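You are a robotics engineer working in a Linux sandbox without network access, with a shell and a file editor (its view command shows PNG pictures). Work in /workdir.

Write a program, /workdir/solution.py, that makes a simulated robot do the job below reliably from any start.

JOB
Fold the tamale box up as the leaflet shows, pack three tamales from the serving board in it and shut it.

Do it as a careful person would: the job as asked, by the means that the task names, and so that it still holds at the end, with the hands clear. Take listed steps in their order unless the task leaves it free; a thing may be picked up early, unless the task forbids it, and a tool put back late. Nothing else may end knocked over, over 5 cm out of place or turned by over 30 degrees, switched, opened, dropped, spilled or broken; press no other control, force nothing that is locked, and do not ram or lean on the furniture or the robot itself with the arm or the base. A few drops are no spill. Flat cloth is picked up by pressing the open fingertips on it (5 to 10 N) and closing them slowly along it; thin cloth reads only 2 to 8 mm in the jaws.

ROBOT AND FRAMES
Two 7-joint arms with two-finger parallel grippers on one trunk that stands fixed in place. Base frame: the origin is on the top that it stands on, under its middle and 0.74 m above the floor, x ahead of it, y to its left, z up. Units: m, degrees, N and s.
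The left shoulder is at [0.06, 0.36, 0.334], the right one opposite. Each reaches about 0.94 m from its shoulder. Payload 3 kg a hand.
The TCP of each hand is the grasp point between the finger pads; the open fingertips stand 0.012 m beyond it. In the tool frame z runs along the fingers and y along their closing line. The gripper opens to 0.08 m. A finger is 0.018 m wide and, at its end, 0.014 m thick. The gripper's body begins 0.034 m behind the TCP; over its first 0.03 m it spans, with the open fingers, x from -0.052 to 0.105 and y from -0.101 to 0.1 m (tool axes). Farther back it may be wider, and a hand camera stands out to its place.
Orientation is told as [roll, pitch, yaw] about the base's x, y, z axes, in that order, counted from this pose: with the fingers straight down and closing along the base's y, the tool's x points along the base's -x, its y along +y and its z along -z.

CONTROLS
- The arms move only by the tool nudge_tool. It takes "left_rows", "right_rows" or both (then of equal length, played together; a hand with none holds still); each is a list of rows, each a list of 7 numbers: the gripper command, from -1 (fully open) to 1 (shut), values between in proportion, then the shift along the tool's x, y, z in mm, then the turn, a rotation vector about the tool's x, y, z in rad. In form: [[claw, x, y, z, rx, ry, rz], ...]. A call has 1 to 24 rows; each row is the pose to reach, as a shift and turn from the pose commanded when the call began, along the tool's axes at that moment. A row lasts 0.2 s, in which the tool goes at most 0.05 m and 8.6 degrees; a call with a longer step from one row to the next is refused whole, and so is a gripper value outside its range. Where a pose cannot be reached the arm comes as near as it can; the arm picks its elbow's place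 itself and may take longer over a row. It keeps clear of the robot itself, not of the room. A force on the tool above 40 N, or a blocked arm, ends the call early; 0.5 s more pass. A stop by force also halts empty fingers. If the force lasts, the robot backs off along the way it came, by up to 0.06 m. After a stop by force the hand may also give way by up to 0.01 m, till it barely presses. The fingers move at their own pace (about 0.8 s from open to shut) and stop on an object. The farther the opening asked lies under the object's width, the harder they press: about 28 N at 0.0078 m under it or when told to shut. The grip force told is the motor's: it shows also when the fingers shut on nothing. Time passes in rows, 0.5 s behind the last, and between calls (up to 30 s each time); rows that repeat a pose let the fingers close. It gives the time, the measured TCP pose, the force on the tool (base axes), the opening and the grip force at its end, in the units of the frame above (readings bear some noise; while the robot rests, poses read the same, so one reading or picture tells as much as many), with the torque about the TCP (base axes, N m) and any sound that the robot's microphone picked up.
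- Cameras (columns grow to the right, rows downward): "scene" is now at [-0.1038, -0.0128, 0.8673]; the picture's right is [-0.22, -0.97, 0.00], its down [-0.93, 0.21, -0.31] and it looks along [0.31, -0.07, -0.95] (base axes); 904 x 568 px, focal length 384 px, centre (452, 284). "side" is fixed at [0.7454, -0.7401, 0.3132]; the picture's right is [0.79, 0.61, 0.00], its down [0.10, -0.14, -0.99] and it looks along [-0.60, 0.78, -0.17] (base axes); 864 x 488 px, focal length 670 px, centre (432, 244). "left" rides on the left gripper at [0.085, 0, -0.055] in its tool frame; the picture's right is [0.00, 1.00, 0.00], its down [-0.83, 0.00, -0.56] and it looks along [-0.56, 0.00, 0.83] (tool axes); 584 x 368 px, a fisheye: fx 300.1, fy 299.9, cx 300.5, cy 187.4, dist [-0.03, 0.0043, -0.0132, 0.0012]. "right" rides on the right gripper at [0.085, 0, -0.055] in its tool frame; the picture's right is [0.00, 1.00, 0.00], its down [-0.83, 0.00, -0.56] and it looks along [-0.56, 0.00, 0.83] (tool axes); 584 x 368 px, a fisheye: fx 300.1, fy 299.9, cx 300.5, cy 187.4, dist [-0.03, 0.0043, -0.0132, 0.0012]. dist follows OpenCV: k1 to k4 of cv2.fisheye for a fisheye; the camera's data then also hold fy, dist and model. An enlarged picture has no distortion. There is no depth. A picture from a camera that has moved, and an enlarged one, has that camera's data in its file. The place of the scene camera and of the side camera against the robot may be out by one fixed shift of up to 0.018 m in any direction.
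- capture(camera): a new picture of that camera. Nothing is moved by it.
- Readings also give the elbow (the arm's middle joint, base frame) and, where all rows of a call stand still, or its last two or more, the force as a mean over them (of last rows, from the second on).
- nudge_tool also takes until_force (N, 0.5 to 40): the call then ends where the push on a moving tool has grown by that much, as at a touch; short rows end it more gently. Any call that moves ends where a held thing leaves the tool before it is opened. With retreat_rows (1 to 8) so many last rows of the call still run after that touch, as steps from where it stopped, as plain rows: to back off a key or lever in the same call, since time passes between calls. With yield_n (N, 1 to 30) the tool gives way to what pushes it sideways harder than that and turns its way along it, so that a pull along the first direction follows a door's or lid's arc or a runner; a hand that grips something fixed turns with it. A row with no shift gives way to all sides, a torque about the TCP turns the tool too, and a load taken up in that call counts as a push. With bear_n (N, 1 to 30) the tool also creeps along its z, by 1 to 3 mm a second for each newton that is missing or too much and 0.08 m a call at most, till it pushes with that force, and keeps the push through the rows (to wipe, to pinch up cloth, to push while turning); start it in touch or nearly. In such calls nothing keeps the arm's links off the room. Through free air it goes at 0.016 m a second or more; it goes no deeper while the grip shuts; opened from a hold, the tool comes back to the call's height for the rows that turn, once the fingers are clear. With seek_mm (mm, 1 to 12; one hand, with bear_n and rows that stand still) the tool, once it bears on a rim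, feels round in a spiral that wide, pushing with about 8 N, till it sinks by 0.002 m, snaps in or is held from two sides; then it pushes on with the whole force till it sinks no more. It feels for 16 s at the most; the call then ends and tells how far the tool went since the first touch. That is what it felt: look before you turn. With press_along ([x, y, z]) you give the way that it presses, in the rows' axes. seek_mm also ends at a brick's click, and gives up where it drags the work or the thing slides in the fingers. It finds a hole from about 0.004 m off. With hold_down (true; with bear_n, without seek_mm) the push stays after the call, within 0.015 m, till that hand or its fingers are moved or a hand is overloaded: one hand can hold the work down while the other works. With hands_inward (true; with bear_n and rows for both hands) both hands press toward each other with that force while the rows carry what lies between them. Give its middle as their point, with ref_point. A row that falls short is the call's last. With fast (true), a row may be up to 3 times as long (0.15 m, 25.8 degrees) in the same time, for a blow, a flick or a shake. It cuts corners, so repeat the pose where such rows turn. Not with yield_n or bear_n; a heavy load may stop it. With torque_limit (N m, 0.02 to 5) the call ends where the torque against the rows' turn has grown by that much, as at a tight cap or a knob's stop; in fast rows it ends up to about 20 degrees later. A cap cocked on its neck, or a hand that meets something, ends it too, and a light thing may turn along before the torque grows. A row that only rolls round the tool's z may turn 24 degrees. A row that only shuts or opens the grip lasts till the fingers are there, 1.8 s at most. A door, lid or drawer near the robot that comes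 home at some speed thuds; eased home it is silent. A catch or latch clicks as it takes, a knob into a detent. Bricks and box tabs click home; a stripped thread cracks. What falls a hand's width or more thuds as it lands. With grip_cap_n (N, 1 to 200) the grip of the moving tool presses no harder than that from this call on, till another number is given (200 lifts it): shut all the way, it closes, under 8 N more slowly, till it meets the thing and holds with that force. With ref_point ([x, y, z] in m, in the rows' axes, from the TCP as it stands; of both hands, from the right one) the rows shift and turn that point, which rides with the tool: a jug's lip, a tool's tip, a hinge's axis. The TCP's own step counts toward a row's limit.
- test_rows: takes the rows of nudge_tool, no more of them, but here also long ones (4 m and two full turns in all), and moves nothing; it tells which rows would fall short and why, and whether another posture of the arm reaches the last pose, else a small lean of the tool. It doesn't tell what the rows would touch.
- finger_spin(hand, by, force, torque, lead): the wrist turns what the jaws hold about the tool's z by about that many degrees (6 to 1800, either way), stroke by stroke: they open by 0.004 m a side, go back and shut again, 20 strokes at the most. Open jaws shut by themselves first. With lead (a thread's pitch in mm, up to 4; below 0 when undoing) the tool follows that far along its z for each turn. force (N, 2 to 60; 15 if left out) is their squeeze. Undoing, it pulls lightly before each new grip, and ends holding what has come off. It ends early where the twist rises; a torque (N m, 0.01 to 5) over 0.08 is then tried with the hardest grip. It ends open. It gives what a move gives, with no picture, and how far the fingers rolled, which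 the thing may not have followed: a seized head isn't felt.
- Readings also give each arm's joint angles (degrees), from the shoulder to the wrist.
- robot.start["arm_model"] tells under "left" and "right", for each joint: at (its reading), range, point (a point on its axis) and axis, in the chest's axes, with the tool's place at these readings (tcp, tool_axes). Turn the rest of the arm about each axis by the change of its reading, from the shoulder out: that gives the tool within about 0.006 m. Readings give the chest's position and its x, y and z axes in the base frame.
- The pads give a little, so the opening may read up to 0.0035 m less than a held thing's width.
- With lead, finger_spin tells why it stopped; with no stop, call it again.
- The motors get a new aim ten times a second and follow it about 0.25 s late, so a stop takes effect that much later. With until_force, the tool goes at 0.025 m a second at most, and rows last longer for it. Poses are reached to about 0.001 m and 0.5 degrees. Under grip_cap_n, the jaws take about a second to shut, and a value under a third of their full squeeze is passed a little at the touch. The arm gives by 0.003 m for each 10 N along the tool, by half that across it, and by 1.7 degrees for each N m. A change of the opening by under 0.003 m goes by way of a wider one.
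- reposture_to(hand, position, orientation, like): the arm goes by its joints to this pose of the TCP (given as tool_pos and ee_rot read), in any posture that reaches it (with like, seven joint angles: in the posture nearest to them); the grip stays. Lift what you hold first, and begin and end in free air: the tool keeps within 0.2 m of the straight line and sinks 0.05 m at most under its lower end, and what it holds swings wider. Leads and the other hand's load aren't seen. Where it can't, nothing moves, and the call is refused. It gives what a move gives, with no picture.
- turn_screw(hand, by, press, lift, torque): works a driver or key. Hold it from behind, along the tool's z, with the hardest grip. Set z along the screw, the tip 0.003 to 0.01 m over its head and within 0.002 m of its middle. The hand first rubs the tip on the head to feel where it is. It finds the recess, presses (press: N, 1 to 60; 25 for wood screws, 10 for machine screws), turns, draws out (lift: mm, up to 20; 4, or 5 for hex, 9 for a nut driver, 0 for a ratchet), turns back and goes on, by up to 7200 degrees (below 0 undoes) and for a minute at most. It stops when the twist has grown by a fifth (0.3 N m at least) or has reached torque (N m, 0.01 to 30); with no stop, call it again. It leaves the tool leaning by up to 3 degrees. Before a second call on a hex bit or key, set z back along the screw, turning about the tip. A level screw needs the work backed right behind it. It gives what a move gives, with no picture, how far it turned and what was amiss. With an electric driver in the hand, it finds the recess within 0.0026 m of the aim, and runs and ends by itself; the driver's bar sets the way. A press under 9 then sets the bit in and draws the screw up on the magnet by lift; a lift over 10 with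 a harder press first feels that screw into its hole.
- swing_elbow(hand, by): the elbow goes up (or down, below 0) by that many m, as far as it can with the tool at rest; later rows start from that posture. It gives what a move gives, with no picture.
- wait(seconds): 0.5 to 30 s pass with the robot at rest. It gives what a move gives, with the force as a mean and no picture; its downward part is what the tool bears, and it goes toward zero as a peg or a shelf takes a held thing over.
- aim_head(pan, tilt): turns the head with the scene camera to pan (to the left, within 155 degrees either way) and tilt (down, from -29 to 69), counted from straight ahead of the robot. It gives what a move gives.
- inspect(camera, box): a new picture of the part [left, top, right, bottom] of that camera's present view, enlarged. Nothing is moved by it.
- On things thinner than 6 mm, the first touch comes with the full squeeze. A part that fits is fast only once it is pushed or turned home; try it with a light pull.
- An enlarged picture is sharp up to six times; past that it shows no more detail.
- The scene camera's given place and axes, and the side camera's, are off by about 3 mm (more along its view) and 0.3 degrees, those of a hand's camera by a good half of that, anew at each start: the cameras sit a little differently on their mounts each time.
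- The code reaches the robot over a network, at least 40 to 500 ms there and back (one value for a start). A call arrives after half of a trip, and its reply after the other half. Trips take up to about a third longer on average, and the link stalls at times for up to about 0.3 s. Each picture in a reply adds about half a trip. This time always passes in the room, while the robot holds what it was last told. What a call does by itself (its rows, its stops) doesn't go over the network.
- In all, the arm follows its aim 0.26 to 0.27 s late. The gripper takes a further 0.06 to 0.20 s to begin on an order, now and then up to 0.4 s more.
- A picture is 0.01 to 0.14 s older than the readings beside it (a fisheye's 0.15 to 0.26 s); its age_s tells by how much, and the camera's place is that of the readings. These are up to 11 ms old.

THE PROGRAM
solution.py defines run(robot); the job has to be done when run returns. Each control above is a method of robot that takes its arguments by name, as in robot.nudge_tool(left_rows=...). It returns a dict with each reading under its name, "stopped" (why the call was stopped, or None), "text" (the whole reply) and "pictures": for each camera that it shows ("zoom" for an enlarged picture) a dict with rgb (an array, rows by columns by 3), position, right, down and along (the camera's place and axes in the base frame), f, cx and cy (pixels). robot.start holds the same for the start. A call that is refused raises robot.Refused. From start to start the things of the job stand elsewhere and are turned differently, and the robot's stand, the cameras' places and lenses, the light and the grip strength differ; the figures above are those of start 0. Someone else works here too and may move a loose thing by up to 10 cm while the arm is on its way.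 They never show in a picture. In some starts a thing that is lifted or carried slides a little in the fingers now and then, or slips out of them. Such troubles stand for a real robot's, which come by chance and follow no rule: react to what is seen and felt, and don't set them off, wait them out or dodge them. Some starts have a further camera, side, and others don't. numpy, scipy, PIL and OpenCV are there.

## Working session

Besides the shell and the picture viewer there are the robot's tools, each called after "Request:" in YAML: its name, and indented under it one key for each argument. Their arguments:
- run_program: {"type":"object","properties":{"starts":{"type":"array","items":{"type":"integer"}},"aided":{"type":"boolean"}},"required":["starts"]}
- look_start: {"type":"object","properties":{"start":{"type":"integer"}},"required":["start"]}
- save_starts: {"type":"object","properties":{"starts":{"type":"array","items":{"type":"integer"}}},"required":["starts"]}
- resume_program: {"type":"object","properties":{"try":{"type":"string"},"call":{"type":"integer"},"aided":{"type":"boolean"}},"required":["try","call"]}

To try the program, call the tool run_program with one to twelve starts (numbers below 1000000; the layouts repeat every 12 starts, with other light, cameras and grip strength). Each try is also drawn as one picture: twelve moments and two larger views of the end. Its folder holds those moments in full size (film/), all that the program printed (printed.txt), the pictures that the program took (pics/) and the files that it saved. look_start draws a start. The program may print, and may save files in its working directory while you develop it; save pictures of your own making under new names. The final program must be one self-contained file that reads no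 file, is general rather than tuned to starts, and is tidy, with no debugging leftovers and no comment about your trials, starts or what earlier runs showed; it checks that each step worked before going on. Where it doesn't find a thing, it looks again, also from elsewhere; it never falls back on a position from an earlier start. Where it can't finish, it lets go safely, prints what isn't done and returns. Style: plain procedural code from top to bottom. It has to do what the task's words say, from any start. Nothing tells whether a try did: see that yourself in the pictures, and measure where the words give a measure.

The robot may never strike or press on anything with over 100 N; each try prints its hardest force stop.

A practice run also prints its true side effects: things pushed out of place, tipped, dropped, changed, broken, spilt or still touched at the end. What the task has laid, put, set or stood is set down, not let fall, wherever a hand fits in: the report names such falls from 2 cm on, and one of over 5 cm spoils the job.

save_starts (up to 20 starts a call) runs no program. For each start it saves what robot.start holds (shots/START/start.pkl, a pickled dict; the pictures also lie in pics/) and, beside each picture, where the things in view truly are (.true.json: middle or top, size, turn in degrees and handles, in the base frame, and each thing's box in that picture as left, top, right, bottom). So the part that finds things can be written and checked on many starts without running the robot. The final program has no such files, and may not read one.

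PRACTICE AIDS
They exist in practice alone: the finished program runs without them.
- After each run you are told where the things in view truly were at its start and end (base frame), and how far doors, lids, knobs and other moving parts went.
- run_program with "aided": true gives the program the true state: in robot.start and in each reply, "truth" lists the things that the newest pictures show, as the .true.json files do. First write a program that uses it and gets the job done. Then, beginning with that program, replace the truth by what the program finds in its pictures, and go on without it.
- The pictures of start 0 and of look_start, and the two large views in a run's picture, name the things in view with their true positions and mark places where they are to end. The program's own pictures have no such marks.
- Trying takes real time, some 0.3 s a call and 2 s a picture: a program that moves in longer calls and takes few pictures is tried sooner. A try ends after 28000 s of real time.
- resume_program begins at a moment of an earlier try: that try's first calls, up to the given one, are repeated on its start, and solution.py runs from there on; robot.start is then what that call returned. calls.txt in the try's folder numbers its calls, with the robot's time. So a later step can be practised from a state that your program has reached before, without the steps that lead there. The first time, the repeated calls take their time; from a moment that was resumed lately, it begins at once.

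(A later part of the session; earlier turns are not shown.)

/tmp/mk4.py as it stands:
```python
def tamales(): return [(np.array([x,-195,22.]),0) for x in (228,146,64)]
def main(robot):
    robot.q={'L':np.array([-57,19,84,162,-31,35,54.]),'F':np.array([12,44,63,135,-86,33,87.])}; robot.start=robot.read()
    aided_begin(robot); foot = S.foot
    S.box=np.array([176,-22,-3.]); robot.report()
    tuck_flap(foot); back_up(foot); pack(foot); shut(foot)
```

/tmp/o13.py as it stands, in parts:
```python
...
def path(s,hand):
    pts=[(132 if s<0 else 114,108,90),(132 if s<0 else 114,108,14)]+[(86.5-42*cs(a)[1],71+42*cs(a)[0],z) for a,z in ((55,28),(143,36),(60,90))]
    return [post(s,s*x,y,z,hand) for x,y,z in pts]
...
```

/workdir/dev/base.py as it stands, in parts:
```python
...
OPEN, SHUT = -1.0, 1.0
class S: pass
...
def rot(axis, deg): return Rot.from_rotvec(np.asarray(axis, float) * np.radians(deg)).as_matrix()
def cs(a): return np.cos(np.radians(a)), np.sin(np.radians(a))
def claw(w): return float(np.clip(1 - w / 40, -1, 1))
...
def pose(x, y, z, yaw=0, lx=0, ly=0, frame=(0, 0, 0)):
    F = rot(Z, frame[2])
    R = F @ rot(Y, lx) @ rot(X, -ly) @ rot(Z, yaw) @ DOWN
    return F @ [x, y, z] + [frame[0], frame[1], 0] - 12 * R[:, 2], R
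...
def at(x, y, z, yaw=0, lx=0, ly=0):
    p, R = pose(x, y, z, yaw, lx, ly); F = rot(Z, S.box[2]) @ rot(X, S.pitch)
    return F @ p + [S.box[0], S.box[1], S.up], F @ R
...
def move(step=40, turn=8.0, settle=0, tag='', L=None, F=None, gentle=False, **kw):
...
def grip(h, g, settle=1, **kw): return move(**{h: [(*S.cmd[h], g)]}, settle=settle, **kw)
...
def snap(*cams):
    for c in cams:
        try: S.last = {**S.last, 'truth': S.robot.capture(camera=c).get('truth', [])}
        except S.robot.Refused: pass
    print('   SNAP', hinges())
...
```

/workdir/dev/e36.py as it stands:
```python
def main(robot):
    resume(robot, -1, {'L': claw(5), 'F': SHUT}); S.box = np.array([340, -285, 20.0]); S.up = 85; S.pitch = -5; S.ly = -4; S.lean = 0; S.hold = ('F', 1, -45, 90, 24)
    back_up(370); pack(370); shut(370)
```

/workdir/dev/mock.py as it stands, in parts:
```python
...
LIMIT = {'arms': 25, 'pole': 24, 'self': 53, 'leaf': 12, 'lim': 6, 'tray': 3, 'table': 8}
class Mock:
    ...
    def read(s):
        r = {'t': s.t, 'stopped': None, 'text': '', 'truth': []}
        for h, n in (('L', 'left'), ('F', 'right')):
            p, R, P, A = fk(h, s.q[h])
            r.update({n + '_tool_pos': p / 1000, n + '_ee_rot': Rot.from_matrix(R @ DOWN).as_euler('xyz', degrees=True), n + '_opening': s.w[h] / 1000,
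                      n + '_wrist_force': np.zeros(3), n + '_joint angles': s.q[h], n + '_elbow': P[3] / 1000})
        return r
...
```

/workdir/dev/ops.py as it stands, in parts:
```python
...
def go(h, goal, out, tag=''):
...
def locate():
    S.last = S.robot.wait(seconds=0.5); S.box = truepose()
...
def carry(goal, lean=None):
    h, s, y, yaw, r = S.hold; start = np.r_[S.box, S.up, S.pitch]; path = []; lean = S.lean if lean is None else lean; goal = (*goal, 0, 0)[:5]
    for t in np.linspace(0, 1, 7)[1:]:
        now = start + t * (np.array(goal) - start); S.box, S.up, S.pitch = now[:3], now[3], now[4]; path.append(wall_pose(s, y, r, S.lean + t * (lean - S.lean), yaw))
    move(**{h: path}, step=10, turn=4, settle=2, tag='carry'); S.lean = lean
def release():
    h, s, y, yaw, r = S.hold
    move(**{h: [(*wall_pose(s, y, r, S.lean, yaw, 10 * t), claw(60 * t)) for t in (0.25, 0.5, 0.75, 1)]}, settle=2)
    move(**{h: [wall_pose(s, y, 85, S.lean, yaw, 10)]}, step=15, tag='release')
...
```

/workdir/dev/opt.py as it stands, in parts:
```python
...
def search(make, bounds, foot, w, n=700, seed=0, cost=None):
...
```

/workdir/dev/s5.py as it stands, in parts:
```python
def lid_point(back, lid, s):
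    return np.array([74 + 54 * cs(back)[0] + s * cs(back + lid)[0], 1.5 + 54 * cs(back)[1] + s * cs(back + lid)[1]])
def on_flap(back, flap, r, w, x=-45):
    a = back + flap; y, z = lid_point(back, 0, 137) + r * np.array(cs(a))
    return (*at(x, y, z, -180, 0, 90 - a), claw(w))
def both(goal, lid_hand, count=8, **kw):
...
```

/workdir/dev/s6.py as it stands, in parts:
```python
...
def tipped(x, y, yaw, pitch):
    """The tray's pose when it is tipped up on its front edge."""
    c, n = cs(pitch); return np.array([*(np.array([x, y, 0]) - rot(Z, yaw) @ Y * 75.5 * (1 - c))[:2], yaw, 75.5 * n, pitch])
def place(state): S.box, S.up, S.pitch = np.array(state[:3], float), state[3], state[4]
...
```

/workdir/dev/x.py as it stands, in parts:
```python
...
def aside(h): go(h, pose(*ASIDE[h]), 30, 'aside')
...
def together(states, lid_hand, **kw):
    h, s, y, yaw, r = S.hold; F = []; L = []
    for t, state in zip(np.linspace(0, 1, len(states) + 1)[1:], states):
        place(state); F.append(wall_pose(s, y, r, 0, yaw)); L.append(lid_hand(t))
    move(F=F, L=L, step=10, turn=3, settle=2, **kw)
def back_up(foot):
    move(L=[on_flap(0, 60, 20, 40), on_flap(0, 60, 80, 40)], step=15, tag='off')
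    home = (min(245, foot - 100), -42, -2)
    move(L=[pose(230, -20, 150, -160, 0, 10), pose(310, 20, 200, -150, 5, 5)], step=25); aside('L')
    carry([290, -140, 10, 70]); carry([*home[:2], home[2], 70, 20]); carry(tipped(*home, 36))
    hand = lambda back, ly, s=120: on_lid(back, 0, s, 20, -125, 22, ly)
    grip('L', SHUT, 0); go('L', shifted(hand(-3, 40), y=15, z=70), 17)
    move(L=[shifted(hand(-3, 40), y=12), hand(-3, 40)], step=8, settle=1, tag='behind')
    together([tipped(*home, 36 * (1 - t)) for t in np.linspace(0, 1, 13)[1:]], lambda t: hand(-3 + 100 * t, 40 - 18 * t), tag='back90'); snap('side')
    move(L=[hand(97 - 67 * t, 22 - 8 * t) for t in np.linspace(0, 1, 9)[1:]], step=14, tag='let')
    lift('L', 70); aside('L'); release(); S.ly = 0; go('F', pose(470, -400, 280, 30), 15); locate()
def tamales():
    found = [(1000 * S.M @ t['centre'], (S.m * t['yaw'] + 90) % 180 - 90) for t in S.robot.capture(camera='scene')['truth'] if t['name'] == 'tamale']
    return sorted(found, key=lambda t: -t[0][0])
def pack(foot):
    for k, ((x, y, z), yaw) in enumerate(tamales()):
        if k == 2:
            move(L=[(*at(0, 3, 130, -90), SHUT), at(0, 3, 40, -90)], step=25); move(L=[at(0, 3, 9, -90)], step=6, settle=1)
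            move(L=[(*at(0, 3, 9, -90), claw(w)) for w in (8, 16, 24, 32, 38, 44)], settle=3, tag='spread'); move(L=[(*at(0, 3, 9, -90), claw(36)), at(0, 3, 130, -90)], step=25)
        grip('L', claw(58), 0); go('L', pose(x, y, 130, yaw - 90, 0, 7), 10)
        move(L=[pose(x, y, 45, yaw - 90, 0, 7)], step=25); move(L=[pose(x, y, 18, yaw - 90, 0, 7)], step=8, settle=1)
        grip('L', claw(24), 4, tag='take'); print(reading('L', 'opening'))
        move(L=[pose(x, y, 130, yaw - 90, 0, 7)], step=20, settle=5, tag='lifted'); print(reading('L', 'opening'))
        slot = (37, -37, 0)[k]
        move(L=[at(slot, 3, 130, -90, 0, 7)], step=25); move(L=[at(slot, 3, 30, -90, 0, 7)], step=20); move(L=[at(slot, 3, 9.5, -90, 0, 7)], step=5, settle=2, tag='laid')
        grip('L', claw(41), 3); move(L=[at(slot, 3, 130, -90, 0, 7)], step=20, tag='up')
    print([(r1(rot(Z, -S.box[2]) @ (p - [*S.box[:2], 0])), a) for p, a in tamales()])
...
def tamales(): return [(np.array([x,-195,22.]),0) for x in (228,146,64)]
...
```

```bash
cd /workdir; head -24 runs/069_start7/printed.txt | sed 's/front=90 inner=94//; s/top=85//' | cut -c1-250; ls runs/069_start7/pics
```

```text
off t=534 L=[-45.2 306.0 70.9] e=[-0.2 1.0 0.1] f=[1.1 -0.6 0.4] q4,5=162,-127  |  Fbe=81 Fwg=87 Fs=89 lidflap=51 Nwg=82 Ns=89  box=[340.0 -286.0 20.0] tilt=6
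aside t=540 L=[157.7 429.8 223.8] e=[-0.0 -0.5 0.5] f=[-0.0 0.2 0.4] q4,5=152,-17  |  Fbe=81 Fwg=87 Fs=89 Nbe=82 Ns=89  box=[340.0 -286.0 20.0] tilt=6
carry t=544 F=[87.2 -46.6 26.9] e=[0.7 -1.6 1.4] f=[0.4 0.3 -0.7] q4,5=161,11  |  Fbe=81 Fwg=87 Fs=89 lidflap=51 Nbe=82 Ns=89  box=[291.0 -143.0 10.0] tilt=2
carry t=548 F=[87.1 -45.3 25.8] e=[0.6 -0.3 0.3] f=[-0.4 0.2 -0.6] q4,5=157,90  |  Fbe=81 Fwg=87 Fs=89 lidflap=51 Nbe=82 Ns=89  box=[246.0 -44.0 -2.0] tilt=19
carry t=550 F=[88.9 -46.2 26.5] e=[2.4 -1.2 1.0] f=[-0.2 0.8 0.2] q4,5=155,116  |  Fbe=81 Fwg=87 Fs=89 lidflap=51 Nbe=82 Ns=89  box=[247.0 -59.0 -3.0] tilt=35
behind t=558 L=[18.8 267.8 -30.1] e=[-1.2 2.7 1.0] f=[-1.1 7.3 3.9] q4,5=168,-9  | back=-6  Fbe=81 Fwg=87 Fs=89 lid=-4 lidflap=100 Nwg=82 Ns=89  box=[247.0 -63.0 -2.0] tilt=35
back90 t=564 L=[20.8 67.6 177.6] e=[0.8 0.7 1.7] f=[-0.0 -0.1 0.0] q4,5=158,21 F=[88.1 -45.5 28.7] e=[1.6 -0.5 3.2] f=[0.6 -0.2 3.0] q4,5=156,39  | back=2  Fbe=81 Fwg=86 Fs=90 lid=18 Nbe=82 Nwg=82 Ns=89  box=[246.0 -46.0 -2.0] tilt=2
   SNAP back=2  Fbe=81 Fwg=86 Fs=90 lid=18 Nbe=82 Nfe=90 Ns=89  box=[246.0 -46.0 -2.0] tilt=2
let t=568 L=[19.8 250.3 77.7] e=[-0.2 -0.7 1.1] f=[-0.0 0.5 0.2] q4,5=171,6  | back=2  Fbe=81 Fwg=86 Fs=90 lid=17 lidflap=56 Nfe=90 Nwg=82  box=[246.0 -46.0 -2.0] tilt=2
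aside t=574 L=[82.1 234.7 269.7] e=[0.3 -0.3 -0.3] f=[-0.2 -0.2 0.6] q4,5=151,-19  | back=2  Fbe=81 Fs=90 Nbe=82 Nfe=90 Ns=89  box=[246.0 -46.0 -2.0] tilt=2
release t=577 F=[98.4 -46.9 85.0] e=[1.9 -1.9 -1.5] f=[-0.4 -0.5 0.5] q4,5=159,14  |  Fbe=81 Fs=90 lidflap=56 Nbe=82 Nfe=90 Ns=89  box=[247.0 -46.0 -2.0]
take t=597 L=[-14.9 -153.4 17.7] e=[-0.3 0.2 -0.3] f=[0.1 0.0 0.4] q4,5=121,-26  |  Fbe=81 Fs=90 lid=17 Nbe=82 Nfe=90 Ns=89  box=[247.0 -46.0 -2.0]
0.0337
lifted t=600 L=[-15.6 -154.4 128.4] e=[-1.0 -0.8 -1.6] f=[0.0 0.2 -0.6] q4,5=125,-16  |  Fbe=81 Fs=90 Nbe=82 Nfe=90 Nwg=82 Ns=89  box=[247.0 -46.0 -2.0]
0.0337
laid t=606 L=[37.6 2.9 9.8] e=[0.6 -0.1 0.3] f=[-0.2 0.2 2.2] q4,5=144,-20  |  Fbe=81 Fwg=86 Fs=90 lid=18 Nbe=82 Nfe=90 Ns=89  box=[248.0 -46.0 -1.0]
up t=610 L=[37.3 2.6 129.5] e=[0.3 -0.4 -0.5] f=[0.0 0.0 -0.2] q4,5=148,1  |  Fbe=81 Fwg=86 Fs=90 lid=18 Nbe=82 Nfe=90 Ns=89  box=[247.0 -46.0 -2.0]
take t=618 L=[-96.5 -153.5 17.8] e=[0.2 0.9 -0.2] f=[-0.2 0.1 -0.1] q4,5=125,-32  |  Fbe=81 Fs=90 Nbe=82 Nfe=90 Nwg=82 Ns=89  box=[247.0 -46.0 -2.0]
0.0338
lifted t=620 L=[-96.4 -155.0 128.3] e=[0.3 -0.6 -1.7] f=[0.0 0.1 -0.4] q4,5=129,-19  |  Fbe=81 Fs=90 Nbe=82 Nfe=90 Nwg=82 Ns=89  box=[247.0 -46.0 -2.0]
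0.0338
laid t=626 L=[-37.1 2.7 9.8] e=[-0.1 -0.3 0.3] f=[0.1 -0.2 -0.4] q4,5=150,-28  |  Fbe=81 Fs=90 lid=18 Nbe=82 Nfe=90 Ns=89  box=[247.0 -46.0 -2.0]
up t=630 L=[-37.0 4.2 127.3] e=[-0.0 1.2 -2.7] f=[0.3 0.5 -0.4] q4,5=155,8  |  Fbe=81 Fs=90 Nbe=82 Nfe=90 Nwg=81 Ns=89  box=[247.0 -46.0 -2.0]
spread t=637 L=[0.0 3.0 8.9] e=[0.0 -0.0 -0.1] f=[-0.1 0.0 0.0] q4,5=143,-37  |  Fbe=81 Fs=90 lid=18 Nbe=82 Nfe=90 Ns=89  box=[247.0 -46.0 -2.0]
295_side.json
295_side.png
303_scene.json
303_scene.png
343_scene.json
343_scene.png
355_side.json
355_side.png
359_side.json
359_side.png
362_side.json
362_side.png
365_side.json
365_side.png
367_side.json
367_side.png
370_side.json
370_side.png
```

View /workdir/runs/069_start7/film.png

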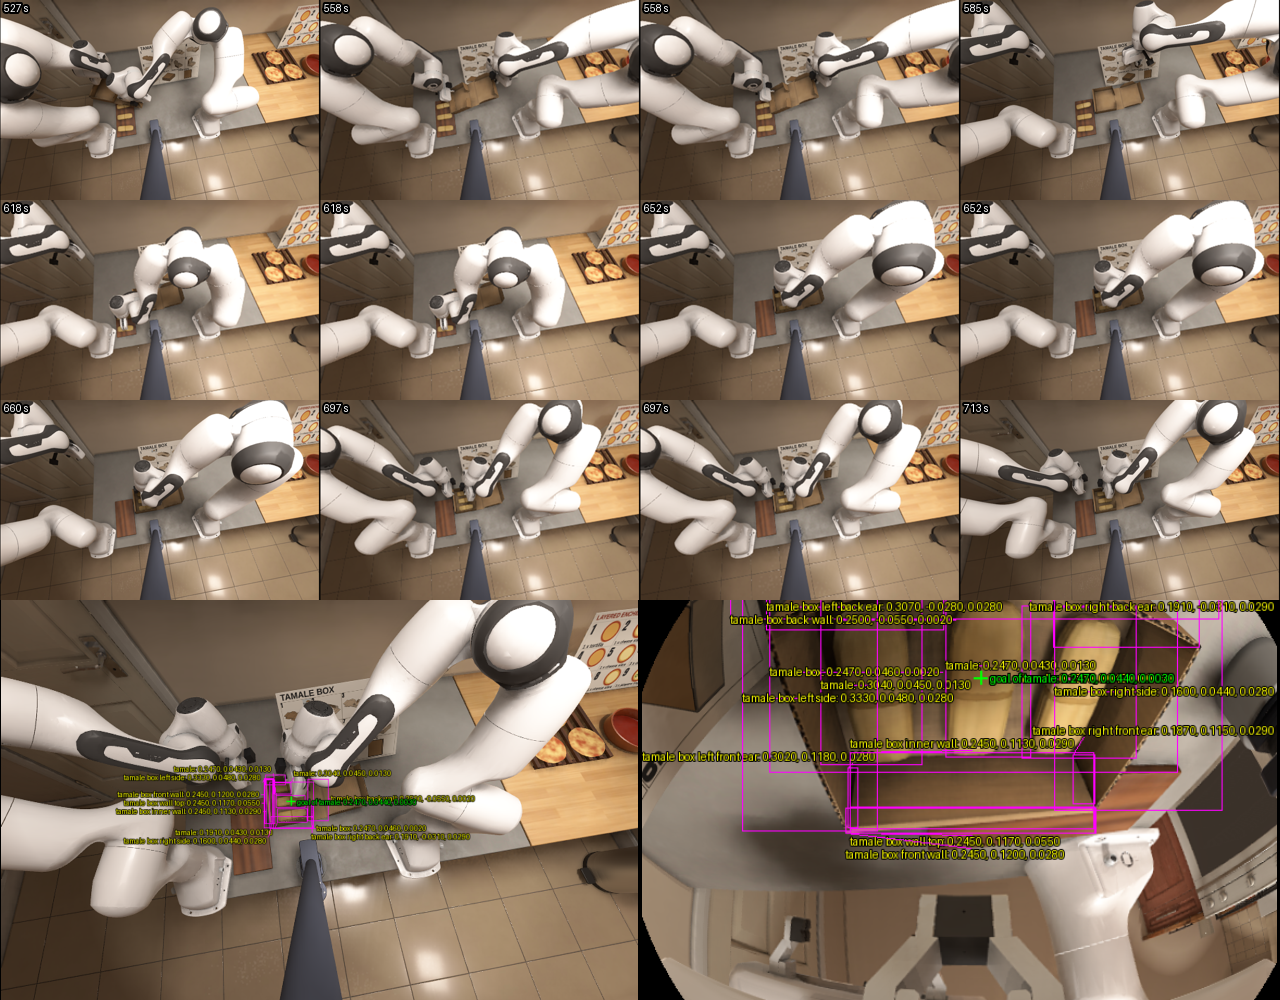

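```bash
cd /workdir; export OMP_NUM_THREADS=1; python3 - <<'E'
s=open('dev/s5.py').read()
s=s.replace("""def on_flap(back, flap, r, w, x=-45):
    a = back + flap; y, z = lid_point(back, 0, 137) + r * np.array(cs(a))
    return (*at(x, y, z, -180, 0, 90 - a), claw(w))""","""def on_flap(back, flap, r, w, x=-45, slant=0, lid=0):
    a = back + lid + flap; y, z = lid_point(back, lid, 137) + r * np.array(cs(a))
    p, R = at(x, y, z, -180, 0, 90 - a); turned = R @ rot(Y, slant)
    return p + 12 * (R[:, 2] - turned[:, 2]), turned, claw(w)""")
open('dev/s5.py','w').write(s)
E
cat > /tmp/o15.py <<'E'
import sys; sys.path.insert(0,'/workdir/dev')
exec(open('/workdir/dev/opt.py').read()); exec(open('/workdir/dev/s5.py').read()); exec(open('/workdir/dev/s6.py').read())
foot=320; LIMIT['arms']=36; LIMIT['pole']=28
def states(v):
    A=np.array([v['cx'],v['cy'],v['yaw'],v['up'],v['p']]); C=np.array([v['cx'],v['cy']+v['dy'],v['yaw'],v['up2'],v['p2']]); T=lambda k: tipped(v['hx'],-42,-2,v['p3']*k)
    M=(C+T(1))/2; M[3]=65
    return [(A,0,0,80),(A,0,0,20),((A+C)/2,0,60,20),(C,0,120,20),(C,5,60,20),(M,30,55,20),(T(1),60,50,20),(T(.5),75,48,20),(T(0),float(sys.argv[1]),45,20),(T(0),45,58,20),(T(0),45,58,70)]
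def make(v):
    L=[];F=[]
    for st,back,flap,r in states(v):
        place(st); L.append(on_flap(back,flap,r,5,v['gx'],v['sl'])[:2]); F.append(at(86.5,-45,24,90,0,v['ly']))
    return [{'L':(v['sL'],L),'F':(v['sF'],F)}]
B=dict(cx=(280,400),cy=(-330,-160),yaw=(-5,40),up=(95,130),up2=(60,140),p=(30,60),p2=(-10,5),p3=(0,20),hx=(200,222),sL=(10,58),sF=(10,58),dy=(-40,80),gx=(-48,-10),ly=(-14,-2),sl=(-25,25))
def cost(v):
    c=0
    for st,back,flap,r in states(v):
        place(st); p,R=at(86.5,-45,24,90,0,v['ly']); c=max(c,(p-260*R[:,2])[0]+80-590)
        for x,s in ((86,0),(84,137),(65,182)):
            p=at(x,*lid_point(back,0,s))[0]; c=max(c,min(p[0]-foot-0.5*p[2]+15,p[1]+55))
    return c
search(make,B,foot,{'L':10,'F':3},n=520,cost=cost,seed=1)
E
(timeout 570 python3 /tmp/o15.py 91 > /tmp/a.txt 2>&1 &  timeout 570 python3 /tmp/o15.py 82 > /tmp/b.txt 2>&1; wait); cat /tmp/a.txt /tmp/b.txt
```

```text
foot 320 score -17 {'cx': 341, 'cy': -330, 'yaw': 18, 'up': 128, 'up2': 64, 'p': 30, 'p2': -1, 'p3': 0, 'hx': 220, 'sL': 50, 'sF': 58, 'dy': 27, 'gx': -39, 'ly': -8, 'sl': 0}
    {'L': [-57, 54, 114, 161, -132, 29, 2], 'F': [-102, 59, 81, 147, -34, 54, -95]} arms=28(l7/strip) Llim=-2(j4) Fself=56(strip/l2) Flim=11(j4)
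foot 320 score -10 {'cx': 324, 'cy': -328, 'yaw': 29, 'up': 128, 'up2': 82, 'p': 35, 'p2': -3, 'p3': 3, 'hx': 218, 'sL': 28, 'sF': 58, 'dy': 40, 'gx': -36, 'ly': -6, 'sl': -9}
    {'L': [-62, 35, 132, 155, -115, 19, 14], 'F': [-98, 59, 79, 145, -31, 59, -103]} arms=33(l7/l7) Lself=59(wrist/l2) Llim=3(j4) Fself=61(strip/l2) Flim=11(j4)
```

```bash
cd /workdir; export OMP_NUM_THREADS=1; python3 - <<'E'
s=open('dev/s6.py').read()
i=s.index("def back_up("); j=s.index("def tamales(")
s=s[:i]+'''def back_up(foot):
    home = np.array([min(245, foot - 100), -42, -2, 0, 0]); start = np.r_[S.box, S.up, S.pitch]; over = home + [10, -10, 0, 50, 0]
    grip('L', SHUT, 3, tag='shut')
    together([start + t * (over - start) for t in np.linspace(0, 1, 13)[1:]], lambda t: on_flap(55 * t, 60 - 8 * t, 20, 0), tag='back55')
    together([over + t * (home - over) for t in np.linspace(0, 1, 7)[1:]], lambda t: on_flap(55 + 10 * t, 52 - 2 * t, 20, 0), tag='back65'); snap('side')
    move(L=[on_flap(a, 48, 20, 0) for a in np.linspace(65, 88, 6)[1:]], step=10, turn=3, settle=2, tag='back88'); snap('side')
    move(L=[on_flap(a, 55, 20, 0) for a in np.linspace(88, 52, 7)[1:]], step=14, turn=4, tag='let')
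    move(L=[on_flap(52, 55, 20, 30), on_flap(52, 55, 20, 50), on_flap(52, 55, 80, 50)], step=14, tag='off')
    aside('L'); release(); S.ly = 0; go('F', pose(470, -400, 280, 30), 15); locate(); snap('side')
'''+s[j:]
s=s.replace("(8, 16, 24, 32, 38, 44)","(8, 16, 24, 32, 37, 41)")
open('dev/s6.py','w').write(s)
E
cat dev/s[1-6].py /tmp/mk4.py > dev/x.py; python3 dev/mock.py x 370 | grep -v '^0\.' | head -14; cat dev/base.py dev/ops.py dev/s[1-6].py dev/e36.py > solution.py
```

```text
         t=16 F[260,-74,93] q[-49,45,78,161,-89,33,22] !! Fself=40(strip/l2)
         t=18 F[260,-72,37] q[-34,48,66,155,-92,39,27] !! Fself=47(strip/l2)
   wander [ 79.   5. -11.]
back55   t=70 L[216,124,239] q[-66,49,128,159,-41,80,-87] F[340,-101,87] q[-49,41,76,154,-74,38,3] !! Lself=15(strip/l2) Llim=4(j4)
   wander [67. -7. 31.]
   wander [ 14.  -3. -52.]
         t=156 L[64,-194,142] q[56,19,32,131,-21,27,14] !! Lpole=20(wrist/)
         t=158 L[64,-194,57] q[64,30,22,128,-33,19,23] !! Lpole=20(wrist/)
         t=160 L[64,-194,30] q[66,34,19,127,-36,16,25] !! Lpole=21(wrist/)
take     t=162 L[64,-194,30] q[66,34,19,127,-36,16,25] !! Lpole=22(wrist/)
lifted   t=165 L[64,-194,142] q[55,19,33,131,-21,27,15] !! Lpole=20(wrist/)
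         t=168 L[245,-38,142] q[28,1,37,153,7,20,-34] !! Lpole=22(wrist/)
[('[-11.7 -153.5 22.0]', 0), ('[-93.6 -156.4 22.0]', 0), ('[-175.6 -159.2 22.0]', 0)]
   wander [-41. -10. -86.]
```

```bash
cd /workdir; export OMP_NUM_THREADS=1; python3 - <<'E'
s=open('dev/s6.py').read()
s=s.replace("together([start + t * (over - start) for t in np.linspace(0, 1, 13)[1:]], lambda t: on_flap(55 * t, 60 - 8 * t, 20, 0), tag='back55')",
"""middle = np.array([335, -230, 15, 60, 0])
    together([start + t * (middle - start) for t in np.linspace(0, 1, 9)[1:]], lambda t: on_flap(45 * t, 60 - 6 * t, 20, 0), tag='back45')
    together([middle + t * (over - middle) for t in np.linspace(0, 1, 9)[1:]], lambda t: on_flap(45 + 10 * t, 54 - 2 * t, 20, 0), tag='back55')""")
open('dev/s6.py','w').write(s)
E
cat dev/s[1-6].py /tmp/mk4.py > dev/x.py; python3 dev/mock.py x 370 | grep -v '^0\.' | head -6; cat dev/base.py dev/ops.py dev/s[1-6].py dev/e36.py > solution.py
```

```text
         t=16 F[260,-74,93] q[-49,45,78,161,-89,33,22] !! Fself=40(strip/l2)
         t=18 F[260,-72,37] q[-34,48,66,155,-92,39,27] !! Fself=47(strip/l2)
   wander [ 79.   5. -11.]
   wander [ 67. -10.  34.]
   wander [ 14.  -3. -52.]
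         t=160 L[64,-194,142] q[56,19,32,131,-21,27,14] !! Lpole=20(wrist/)
```

Request:
resume_program:
  try: "067_start7"
  call: 225
  aided: true

```text
start 7: the program ran to its end; ended at 550 s after 9 calls; force stops 0; side effects: tamale box flap is still touched; tamale box left side is still touched; picture: runs/070_start7/film.png
truly, at the start (base frame, m): tamale box middle [0.139, -0.133, 0.002], turned 174.0 degrees; tamale middle [0.146, 0.195, 0.022], turned -180.0 degrees; tamale box inside top [0.139, -0.135, 0.003], turned 174.0 degrees; tamale middle [0.228, 0.195, 0.022], turned -175.0 degrees; tamale middle [0.064, 0.195, 0.022], turned 175.0 degrees; box leaflet middle [0.466, -0.182, 0.133], turned -87.0 degrees; door lever middle [0.772, 0.612, 0.281], turned to -0.0 degrees (shut 0.0, open 40.0); tamale box left front ear middle [0.261, -0.045, 0.002], turned to -0.0 degrees (shut 90.0, open 0.0); serving board middle [0.146, 0.195, 0.006], turned -90.0 degrees; tamale box left side middle [0.252, -0.144, 0.002], turned to -0.0 degrees (shut 90.0, open 0.0)
truly, at the end (base frame, m): tamale box middle [0.245, 0.043, 0.007], turned -179.0 degrees; tamale middle [0.146, 0.195, 0.022], turned -180.0 degrees; tamale box inside top [0.245, 0.042, 0.009], turned -179.0 degrees; tamale middle [0.228, 0.195, 0.022], turned -175.0 degrees; tamale middle [0.064, 0.195, 0.022], turned 175.0 degrees; tamale box lid flap middle [0.247, -0.054, 0.212], turned to 39.8 degrees (shut 90.0, open 0.0); tamale box left side middle [0.331, 0.047, 0.034], turned to 89.3 degrees (shut 90.0, open 0.0); tamale box inner wall middle [0.243, 0.112, 0.029], turned to 94.1 degrees (shut 90.0, open 0.0); tamale box front wall middle [0.243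, 0.119, 0.028], turned to 89.5 degrees (shut 90.0, open 0.0); tamale box wall top middle [0.243, 0.118, 0.055], turned to 85.1 degrees (shut 90.0, open 0.0); tamale box right lid wing middle [0.161, -0.046, 0.13], turned to 81.5 degrees (shut 90.0, open 0.0); tamale box lid middle [0.247, -0.064, 0.126], turned to 31.5 degrees (shut 90.0, open 0.0); tamale box left back ear middle [0.304, -0.026, 0.04], turned to 86.7 degrees (shut 90.0, open 0.0); tamale box right front ear middle [0.185, 0.115, 0.029], turned to 89.6 degrees (shut 90.0, open 0.0); tamale box left lid wing middle [0.33, -0.043, 0.13], turned to 86.6 degrees (shut 90.0, open 0.0); tamale box back wall middle [0.246, -0.046, 0.035], turned to 51.0 degrees (shut 90.0, open 0.0)
truly, parts that move: door lever turns from 0 (shut) to 40 (open) degrees: -0 at the start, -0 to -0 on the way, -0 at the end; tamale box left front ear turns from 90 (shut) to 0 (open) degrees: -0 at the start, -0 to -0 on the way, -0 at the end; tamale box left side turns from 90 (shut) to 0 (open) degrees: -0 at the start, -0 to 89.3 on the way, 89.3 at the end; tamale box lid flap turns from 90 (shut) to 0 (open) degrees: 50.9 at the start, 39.8 to 57.5 on the way, 39.8 at the end; tamale box inner wall turns from 90 (shut) to 0 (open) degrees: 94.1 at the start, 94.1 to 94.1 on the way, 94.1 at the end; tamale box right lid wing turns from 90 (shut) to 0 (open) degrees: 81.5 at the start, 81.5 to 81.5 on the way, 81.5 at the end; tamale box front wall turns from 90 (shut) to 0 (open) degrees: 89.5 at the start, 89.5 to 89.5 on the way, 89.5 at the end; tamale box wall top turns from 90 (shut) to 0 (open) degrees: 85.1 at the start, 85.1 to 85.1 on the way, 85.1 at the end
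shut t=534 L=[-43.3 273.7 18.3] e=[0.8 -0.7 0.2] f=[1.7 -5.0 0.3] q4,5=153,-136  | front=90 inner=94 Fbe=81 Fwg=87 Fs=89 lidflap=58 Nwg=82 Ns=89 top=85 box=[339.0 -284.0 20.0] tilt=5
back45 t=539 L=[-46.5 205.6 158.7] e=[-1.5 -0.3 2.3] f=[-0.9 1.9 0.8] q4,5=135,-41 F=[86.7 -46.1 26.7] e=[0.2 -1.1 1.2] f=[0.9 -2.1 -1.5] q4,5=158,5  | back=23 front=90 inner=94 Fbe=81 Fwg=87 Fs=89 lid=23 lidflap=49 Nbe=82 Nwg=82 Ns=89 top=85 box=[335.0 -230.0 15.0] tilt=5
back55 t=546 L=[-47.5 176.9 180.1] e=[-2.5 -0.8 3.1] f=[0.4 0.4 -1.1] q4,5=157,-46 F=[86.3 -45.4 25.1] e=[-0.2 -0.4 -0.4] f=[-1.0 -0.4 0.6] q4,5=160,-2  | back=29 front=90 inner=94 Fbe=83 Fwg=87 Fs=89 lid=28 lidflap=44 Nwg=82 Ns=89 top=85 box=[255.0 -50.0 -2.0] tilt=6
back65 t=548 L=[-45.7 146.6 194.4] e=[-0.7 0.4 1.6] f=[1.8 1.5 0.5] q4,5=153,-43 F=[87.9 -47.1 25.7] e=[1.4 -2.1 0.2] f=[-1.3 -1.2 5.6] q4,5=157,-26  | back=38 front=90 inner=94 Fbe=85 Fwg=87 Fs=89 lid=30 lidflap=43 Nwg=82 Ns=89 top=85 box=[245.0 -43.0 -1.0] tilt=5
   SNAP back=38 front=90 inner=94 Fbe=85 Fwg=87 Fs=89 lid=30 lidflap=43 Nbe=85 Nwg=82 Ns=89 top=85 box=[245.0 -43.0 -1.0] tilt=5
   SHORT back88 [('right', 'row 7 (row 7: the arm would meet the other arm; short by 0.011 m and 3.0 degrees)')]
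back88 t=550 L=[-46.1 100.2 206.4] e=[0.0 0.0 0.0] f=[2.4 1.0 0.8] q4,5=138,-33  | back=51 front=90 inner=94 Fbe=87 Fwg=87 Fs=89 lid=32 lidflap=40 Nbe=86 Nwg=82 Ns=89 top=85 box=[245.0 -43.0 -1.0] tilt=5
    L q [-24, 31, 98, 138, -33, 89, -82] elbow [232, 349, 608]
    F q [22, 17, 14, 157, -26, 4, -25] elbow [206, -275, 614]
   SNAP back=51 front=90 inner=94 Fbe=87 Fwg=87 Fs=89 lid=32 lidflap=40 Nbe=86 Nwg=82 Ns=89 top=85 box=[245.0 -43.0 -1.0] tilt=5
ABORTED
```

```bash
cd /workdir; export OMP_NUM_THREADS=1; python3 - <<'E'
s=open('dev/s6.py').read()
i=s.index("def back_up("); j=s.index("def tamales(")
s=s[:i]+'''def hook(back, lean, s, below=0, x=-45, w=76):
    c, n = cs(back); p, R = at(x, *(lid_point(back, 0, s) + (1.5 + below) * np.array([n, -c])), -180, 0, lean)
    return p + R[:, 1] * w / 2, R, claw(w)
def line(a, b, count=8): return [np.add(a, t * np.subtract(b, a)) for t in np.linspace(0, 1, count + 1)[1:]]
def back_up(foot):
    move(L=[on_flap(0, 60, 20, 40), on_flap(0, 60, 65, 60)], step=15)
    high, low = (340, -310, 20, 110, 42), (335, -230, 20, 70, 0)
    together(line(np.r_[S.box, S.up, S.pitch], high), lambda t: hook(0, 30 + 55 * t, 175, -55 * (1 - t) + 12 * t), tag='round')
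    move(L=[hook(0, 85, 120, 12)], step=12, settle=1, tag='under')
    together(line(high, low, 14), lambda t: hook(-4 + 101 * t, 85 - 48 * t, 120 - 14 * t), tag='back90'); snap('side')
    move(L=[hook(97 - 62 * t, 37 + 13 * t, 106 + 14 * t) for t in np.linspace(0, 1, 8)[1:]], step=14, turn=4, tag='let')
    move(L=[hook(35, 50, 175, 10)], step=20, tag='off'); aside('L')
    home = (min(245, foot - 100), -42, -2)
    carry([*home, 55]); carry(home); release(); S.ly = 0; go('F', pose(470, -400, 280, 30), 15); locate(); snap('side')
'''+s[j:]
open('dev/s6.py','w').write(s)
E
cat dev/s[1-6].py /tmp/mk4.py > dev/x.py; python3 dev/mock.py x 370 | grep -v '^0\.' | head -12; cat dev/base.py dev/ops.py dev/s[1-6].py dev/e36.py > solution.py
```

```text
         t=16 F[260,-74,93] q[-49,45,78,161,-89,33,22] !! Fself=40(strip/l2)
         t=18 F[260,-72,37] q[-34,48,66,155,-92,39,27] !! Fself=47(strip/l2)
   wander [ 79.   5. -11.]
back90   t=76 L[281,-215,263] q[-10,37,78,127,-85,26,-33] F[432,-243,107] q[-78,48,82,152,-69,47,-48] !! arms=11(hand/wrist)
let      t=80 L[224,-55,207] q[-42,44,95,156,-140,28,11] !! arms=22(hand/wrist)
off      t=82 L[206,-8,230] q[-60,45,109,165,-135,24,6] !! Lself=52(strip/l2)
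   wander [108.   4.  -1.]
aside    t=86 L[338,190,282] q[-106,39,136,152,-17,71,27] !! Lself=45(strip/l2)
   wander [67. -7. 30.]
   wander [ 14.  -3. -52.]
         t=165 L[64,-194,142] q[56,19,32,131,-21,27,14] !! Lpole=20(wrist/)
         t=167 L[64,-194,57] q[64,30,22,128,-33,19,23] !! Lpole=20(wrist/)
```

```bash
cd /workdir; export OMP_NUM_THREADS=1; python3 - <<'E'
s=open('dev/s6.py').read()
s=s.replace("x=-45, w=76):","x=-55, w=76):").replace("-180, 0, lean)\n    return p + R","-180, -12 * cs(back)[1], lean)\n    return p + R")
s=s.replace("85 - 48 * t, 120 - 14 * t)","85 - 43 * t, 120 - 10 * t)").replace("37 + 13 * t, 106 + 14 * t)","42 + 6 * t, 110 + 10 * t)").replace("(335, -230, 20, 70, 0)","(350, -270, 20, 70, 0)")
s=s.replace("move(L=[hook(35, 50, 175, 10)], step=20, tag='off'); aside('L')","move(L=[hook(35, 48, 170, 10), pose(310, 40, 260, -150, 5, 10)], step=20, tag='off'); aside('L')")
open('dev/s6.py','w').write(s)
E
cat dev/s[1-6].py /tmp/mk4.py > dev/x.py; python3 dev/mock.py x 370 | grep -v '^0\.' | head -8; cat dev/base.py dev/ops.py dev/s[1-6].py dev/e36.py > solution.py
```

```text
         t=16 F[260,-74,93] q[-49,45,78,161,-89,33,22] !! Fself=40(strip/l2)
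         t=18 F[260,-72,37] q[-34,48,66,155,-92,39,27] !! Fself=47(strip/l2)
   wander [ 79.   5. -11.]
back90   t=77 L[280,-258,268] q[2,36,72,120,-98,33,-25] F[447,-283,107] q[-83,49,82,151,-69,49,-54] !! arms=12(hand/wrist)
let      t=81 L[226,-102,206] q[-29,33,92,148,-133,28,11] !! arms=22(hand/wrist)
   wander [67. -8. 32.]
   wander [ 14.  -3. -52.]
         t=168 L[64,-194,142] q[56,19,32,131,-21,27,14] !! Lpole=20(wrist/)
```

Request:
resume_program:
  try: "067_start7"
  call: 225
  aided: true

```text
start 7: the program ran to its end; ended at 550 s after 7 calls; force stops 0; side effects: tamale box flap is still touched; tamale box left side is still touched; picture: runs/071_start7/film.png
truly, at the start (base frame, m): tamale box middle [0.139, -0.133, 0.002], turned 174.0 degrees; tamale middle [0.146, 0.195, 0.022], turned -180.0 degrees; tamale box inside top [0.139, -0.135, 0.003], turned 174.0 degrees; tamale middle [0.228, 0.195, 0.022], turned -175.0 degrees; tamale middle [0.064, 0.195, 0.022], turned 175.0 degrees; box leaflet middle [0.466, -0.182, 0.133], turned -87.0 degrees; door lever middle [0.772, 0.612, 0.281], turned to -0.0 degrees (shut 0.0, open 40.0); tamale box left front ear middle [0.261, -0.045, 0.002], turned to -0.0 degrees (shut 90.0, open 0.0); serving board middle [0.146, 0.195, 0.006], turned -90.0 degrees; tamale box left side middle [0.252, -0.144, 0.002], turned to -0.0 degrees (shut 90.0, open 0.0)
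truly, at the end (base frame, m): tamale box middle [0.351, 0.276, 0.074], turned 160.0 degrees; tamale middle [0.146, 0.195, 0.022], turned -180.0 degrees; tamale middle [0.228, 0.195, 0.022], turned -175.0 degrees; tamale middle [0.064, 0.195, 0.022], turned 175.0 degrees; tamale box left side middle [0.432, 0.247, 0.103], turned to 88.8 degrees (shut 90.0, open 0.0); tamale box lid flap middle [0.325, 0.216, 0.235], turned to 55.3 degrees (shut 90.0, open 0.0); tamale box inner wall middle [0.374, 0.34, 0.099], turned to 94.1 degrees (shut 90.0, open 0.0); tamale box front wall middle [0.376, 0.347, 0.098], turned to 89.5 degrees (shut 90.0, open 0.0); tamale box wall top middle [0.375, 0.345, 0.125], turned to 85.1 degrees (shut 90.0, open 0.0); tamale box left back ear middle [0.379, 0.186, 0.105], turned to 80.9 degrees (shut 90.0, open 0.0); tamale box right lid wing middle [0.24, 0.226, 0.157], turned to 81.5 degrees (shut 90.0, open 0.0); tamale box left lid wing middle [0.398, 0.168, 0.161], turned to 86.6 degrees (shut 90.0, open 0.0); tamale box lid middle [0.313, 0.178, 0.161], turned to 85.2 degrees (shut 90.0, open 0.0); tamale box back wall middle [0.317, 0.183, 0.086], turned to 18.5 degrees (shut 90.0, open 0.0); tamale box right back ear middle [0.27, 0.227, 0.102], turned to 81.8 degrees (shut 90.0, open 0.0); tamale box right side middle [0.269, 0.307, 0.098], turned to 88.9 degrees (shut 90.0, open 0.0)
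truly, parts that move: door lever turns from 0 (shut) to 40 (open) degrees: -0 at the start, -0 to -0 on the way, -0 at the end; tamale box left front ear turns from 90 (shut) to 0 (open) degrees: -0 at the start, -0 to -0 on the way, -0 at the end; tamale box left side turns from 90 (shut) to 0 (open) degrees: -0 at the start, -0 to 88.9 on the way, 88.8 at the end; tamale box lid flap turns from 90 (shut) to 0 (open) degrees: 50.9 at the start, 50.7 to 55.3 on the way, 55.3 at the end; tamale box inner wall turns from 90 (shut) to 0 (open) degrees: 94.1 at the start, 94.1 to 94.1 on the way, 94.1 at the end; tamale box right lid wing turns from 90 (shut) to 0 (open) degrees: 81.5 at the start, 81.5 to 81.5 on the way, 81.5 at the end; tamale box front wall turns from 90 (shut) to 0 (open) degrees: 89.5 at the start, 89.5 to 89.5 on the way, 89.5 at the end; tamale box wall top turns from 90 (shut) to 0 (open) degrees: 85.1 at the start, 85.1 to 85.1 on the way, 85.1 at the end
round t=541 L=[-56.8 301.1 27.2] e=[-1.8 1.4 1.3] f=[-0.1 -0.4 0.3] q4,5=145,-86 F=[86.9 -45.4 27.3] e=[0.4 -0.4 1.8] f=[-0.0 0.1 -0.3] q4,5=142,40  | front=90 inner=94 Fbe=81 Fwg=87 Fs=89 lidflap=51 Nwg=82 Ns=89 top=85 box=[341.0 -312.0 19.0] tilt=41
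under t=543 L=[-56.5 245.3 26.8] e=[-1.5 0.6 1.0] f=[-0.4 0.0 0.4] q4,5=138,-92  | front=90 inner=94 Fbe=81 Fwg=87 Fs=89 lidflap=54 Nwg=82 Ns=89 top=85 box=[341.0 -313.0 19.0] tilt=41
back90 t=549 L=[-63.3 35.1 195.7] e=[0.0 0.0 0.0] f=[-0.1 1.4 0.3] q4,5=121,-96 F=[85.3 -50.0 27.3] e=[0.0 0.0 0.0] f=[0.4 -0.4 -0.9] q4,5=153,48 in row 19 (left hand): the arm was blocked (arm near the other arm); the commanded | back=18 front=90 inner=94 Fbe=81 Fwg=87 Fs=89 lid=85 lidflap=55 Nbe=82 Nwg=82 Ns=89 top=85 box=[351.0 -276.0 20.0] tilt=2
    L q [0, 35, 74, 121, -96, 33, -26] elbow [263, 279, 579]
    F q [93, 17, -77, 153, 48, 32, -137] elbow [129, -240, 631]
   SNAP back=18 front=90 inner=94 Fbe=81 Fwg=87 Fs=89 lid=85 lidflap=55 Nbe=82 Nwg=82 Ns=89 top=85 box=[351.0 -276.0 20.0] tilt=2
ABORTED
```

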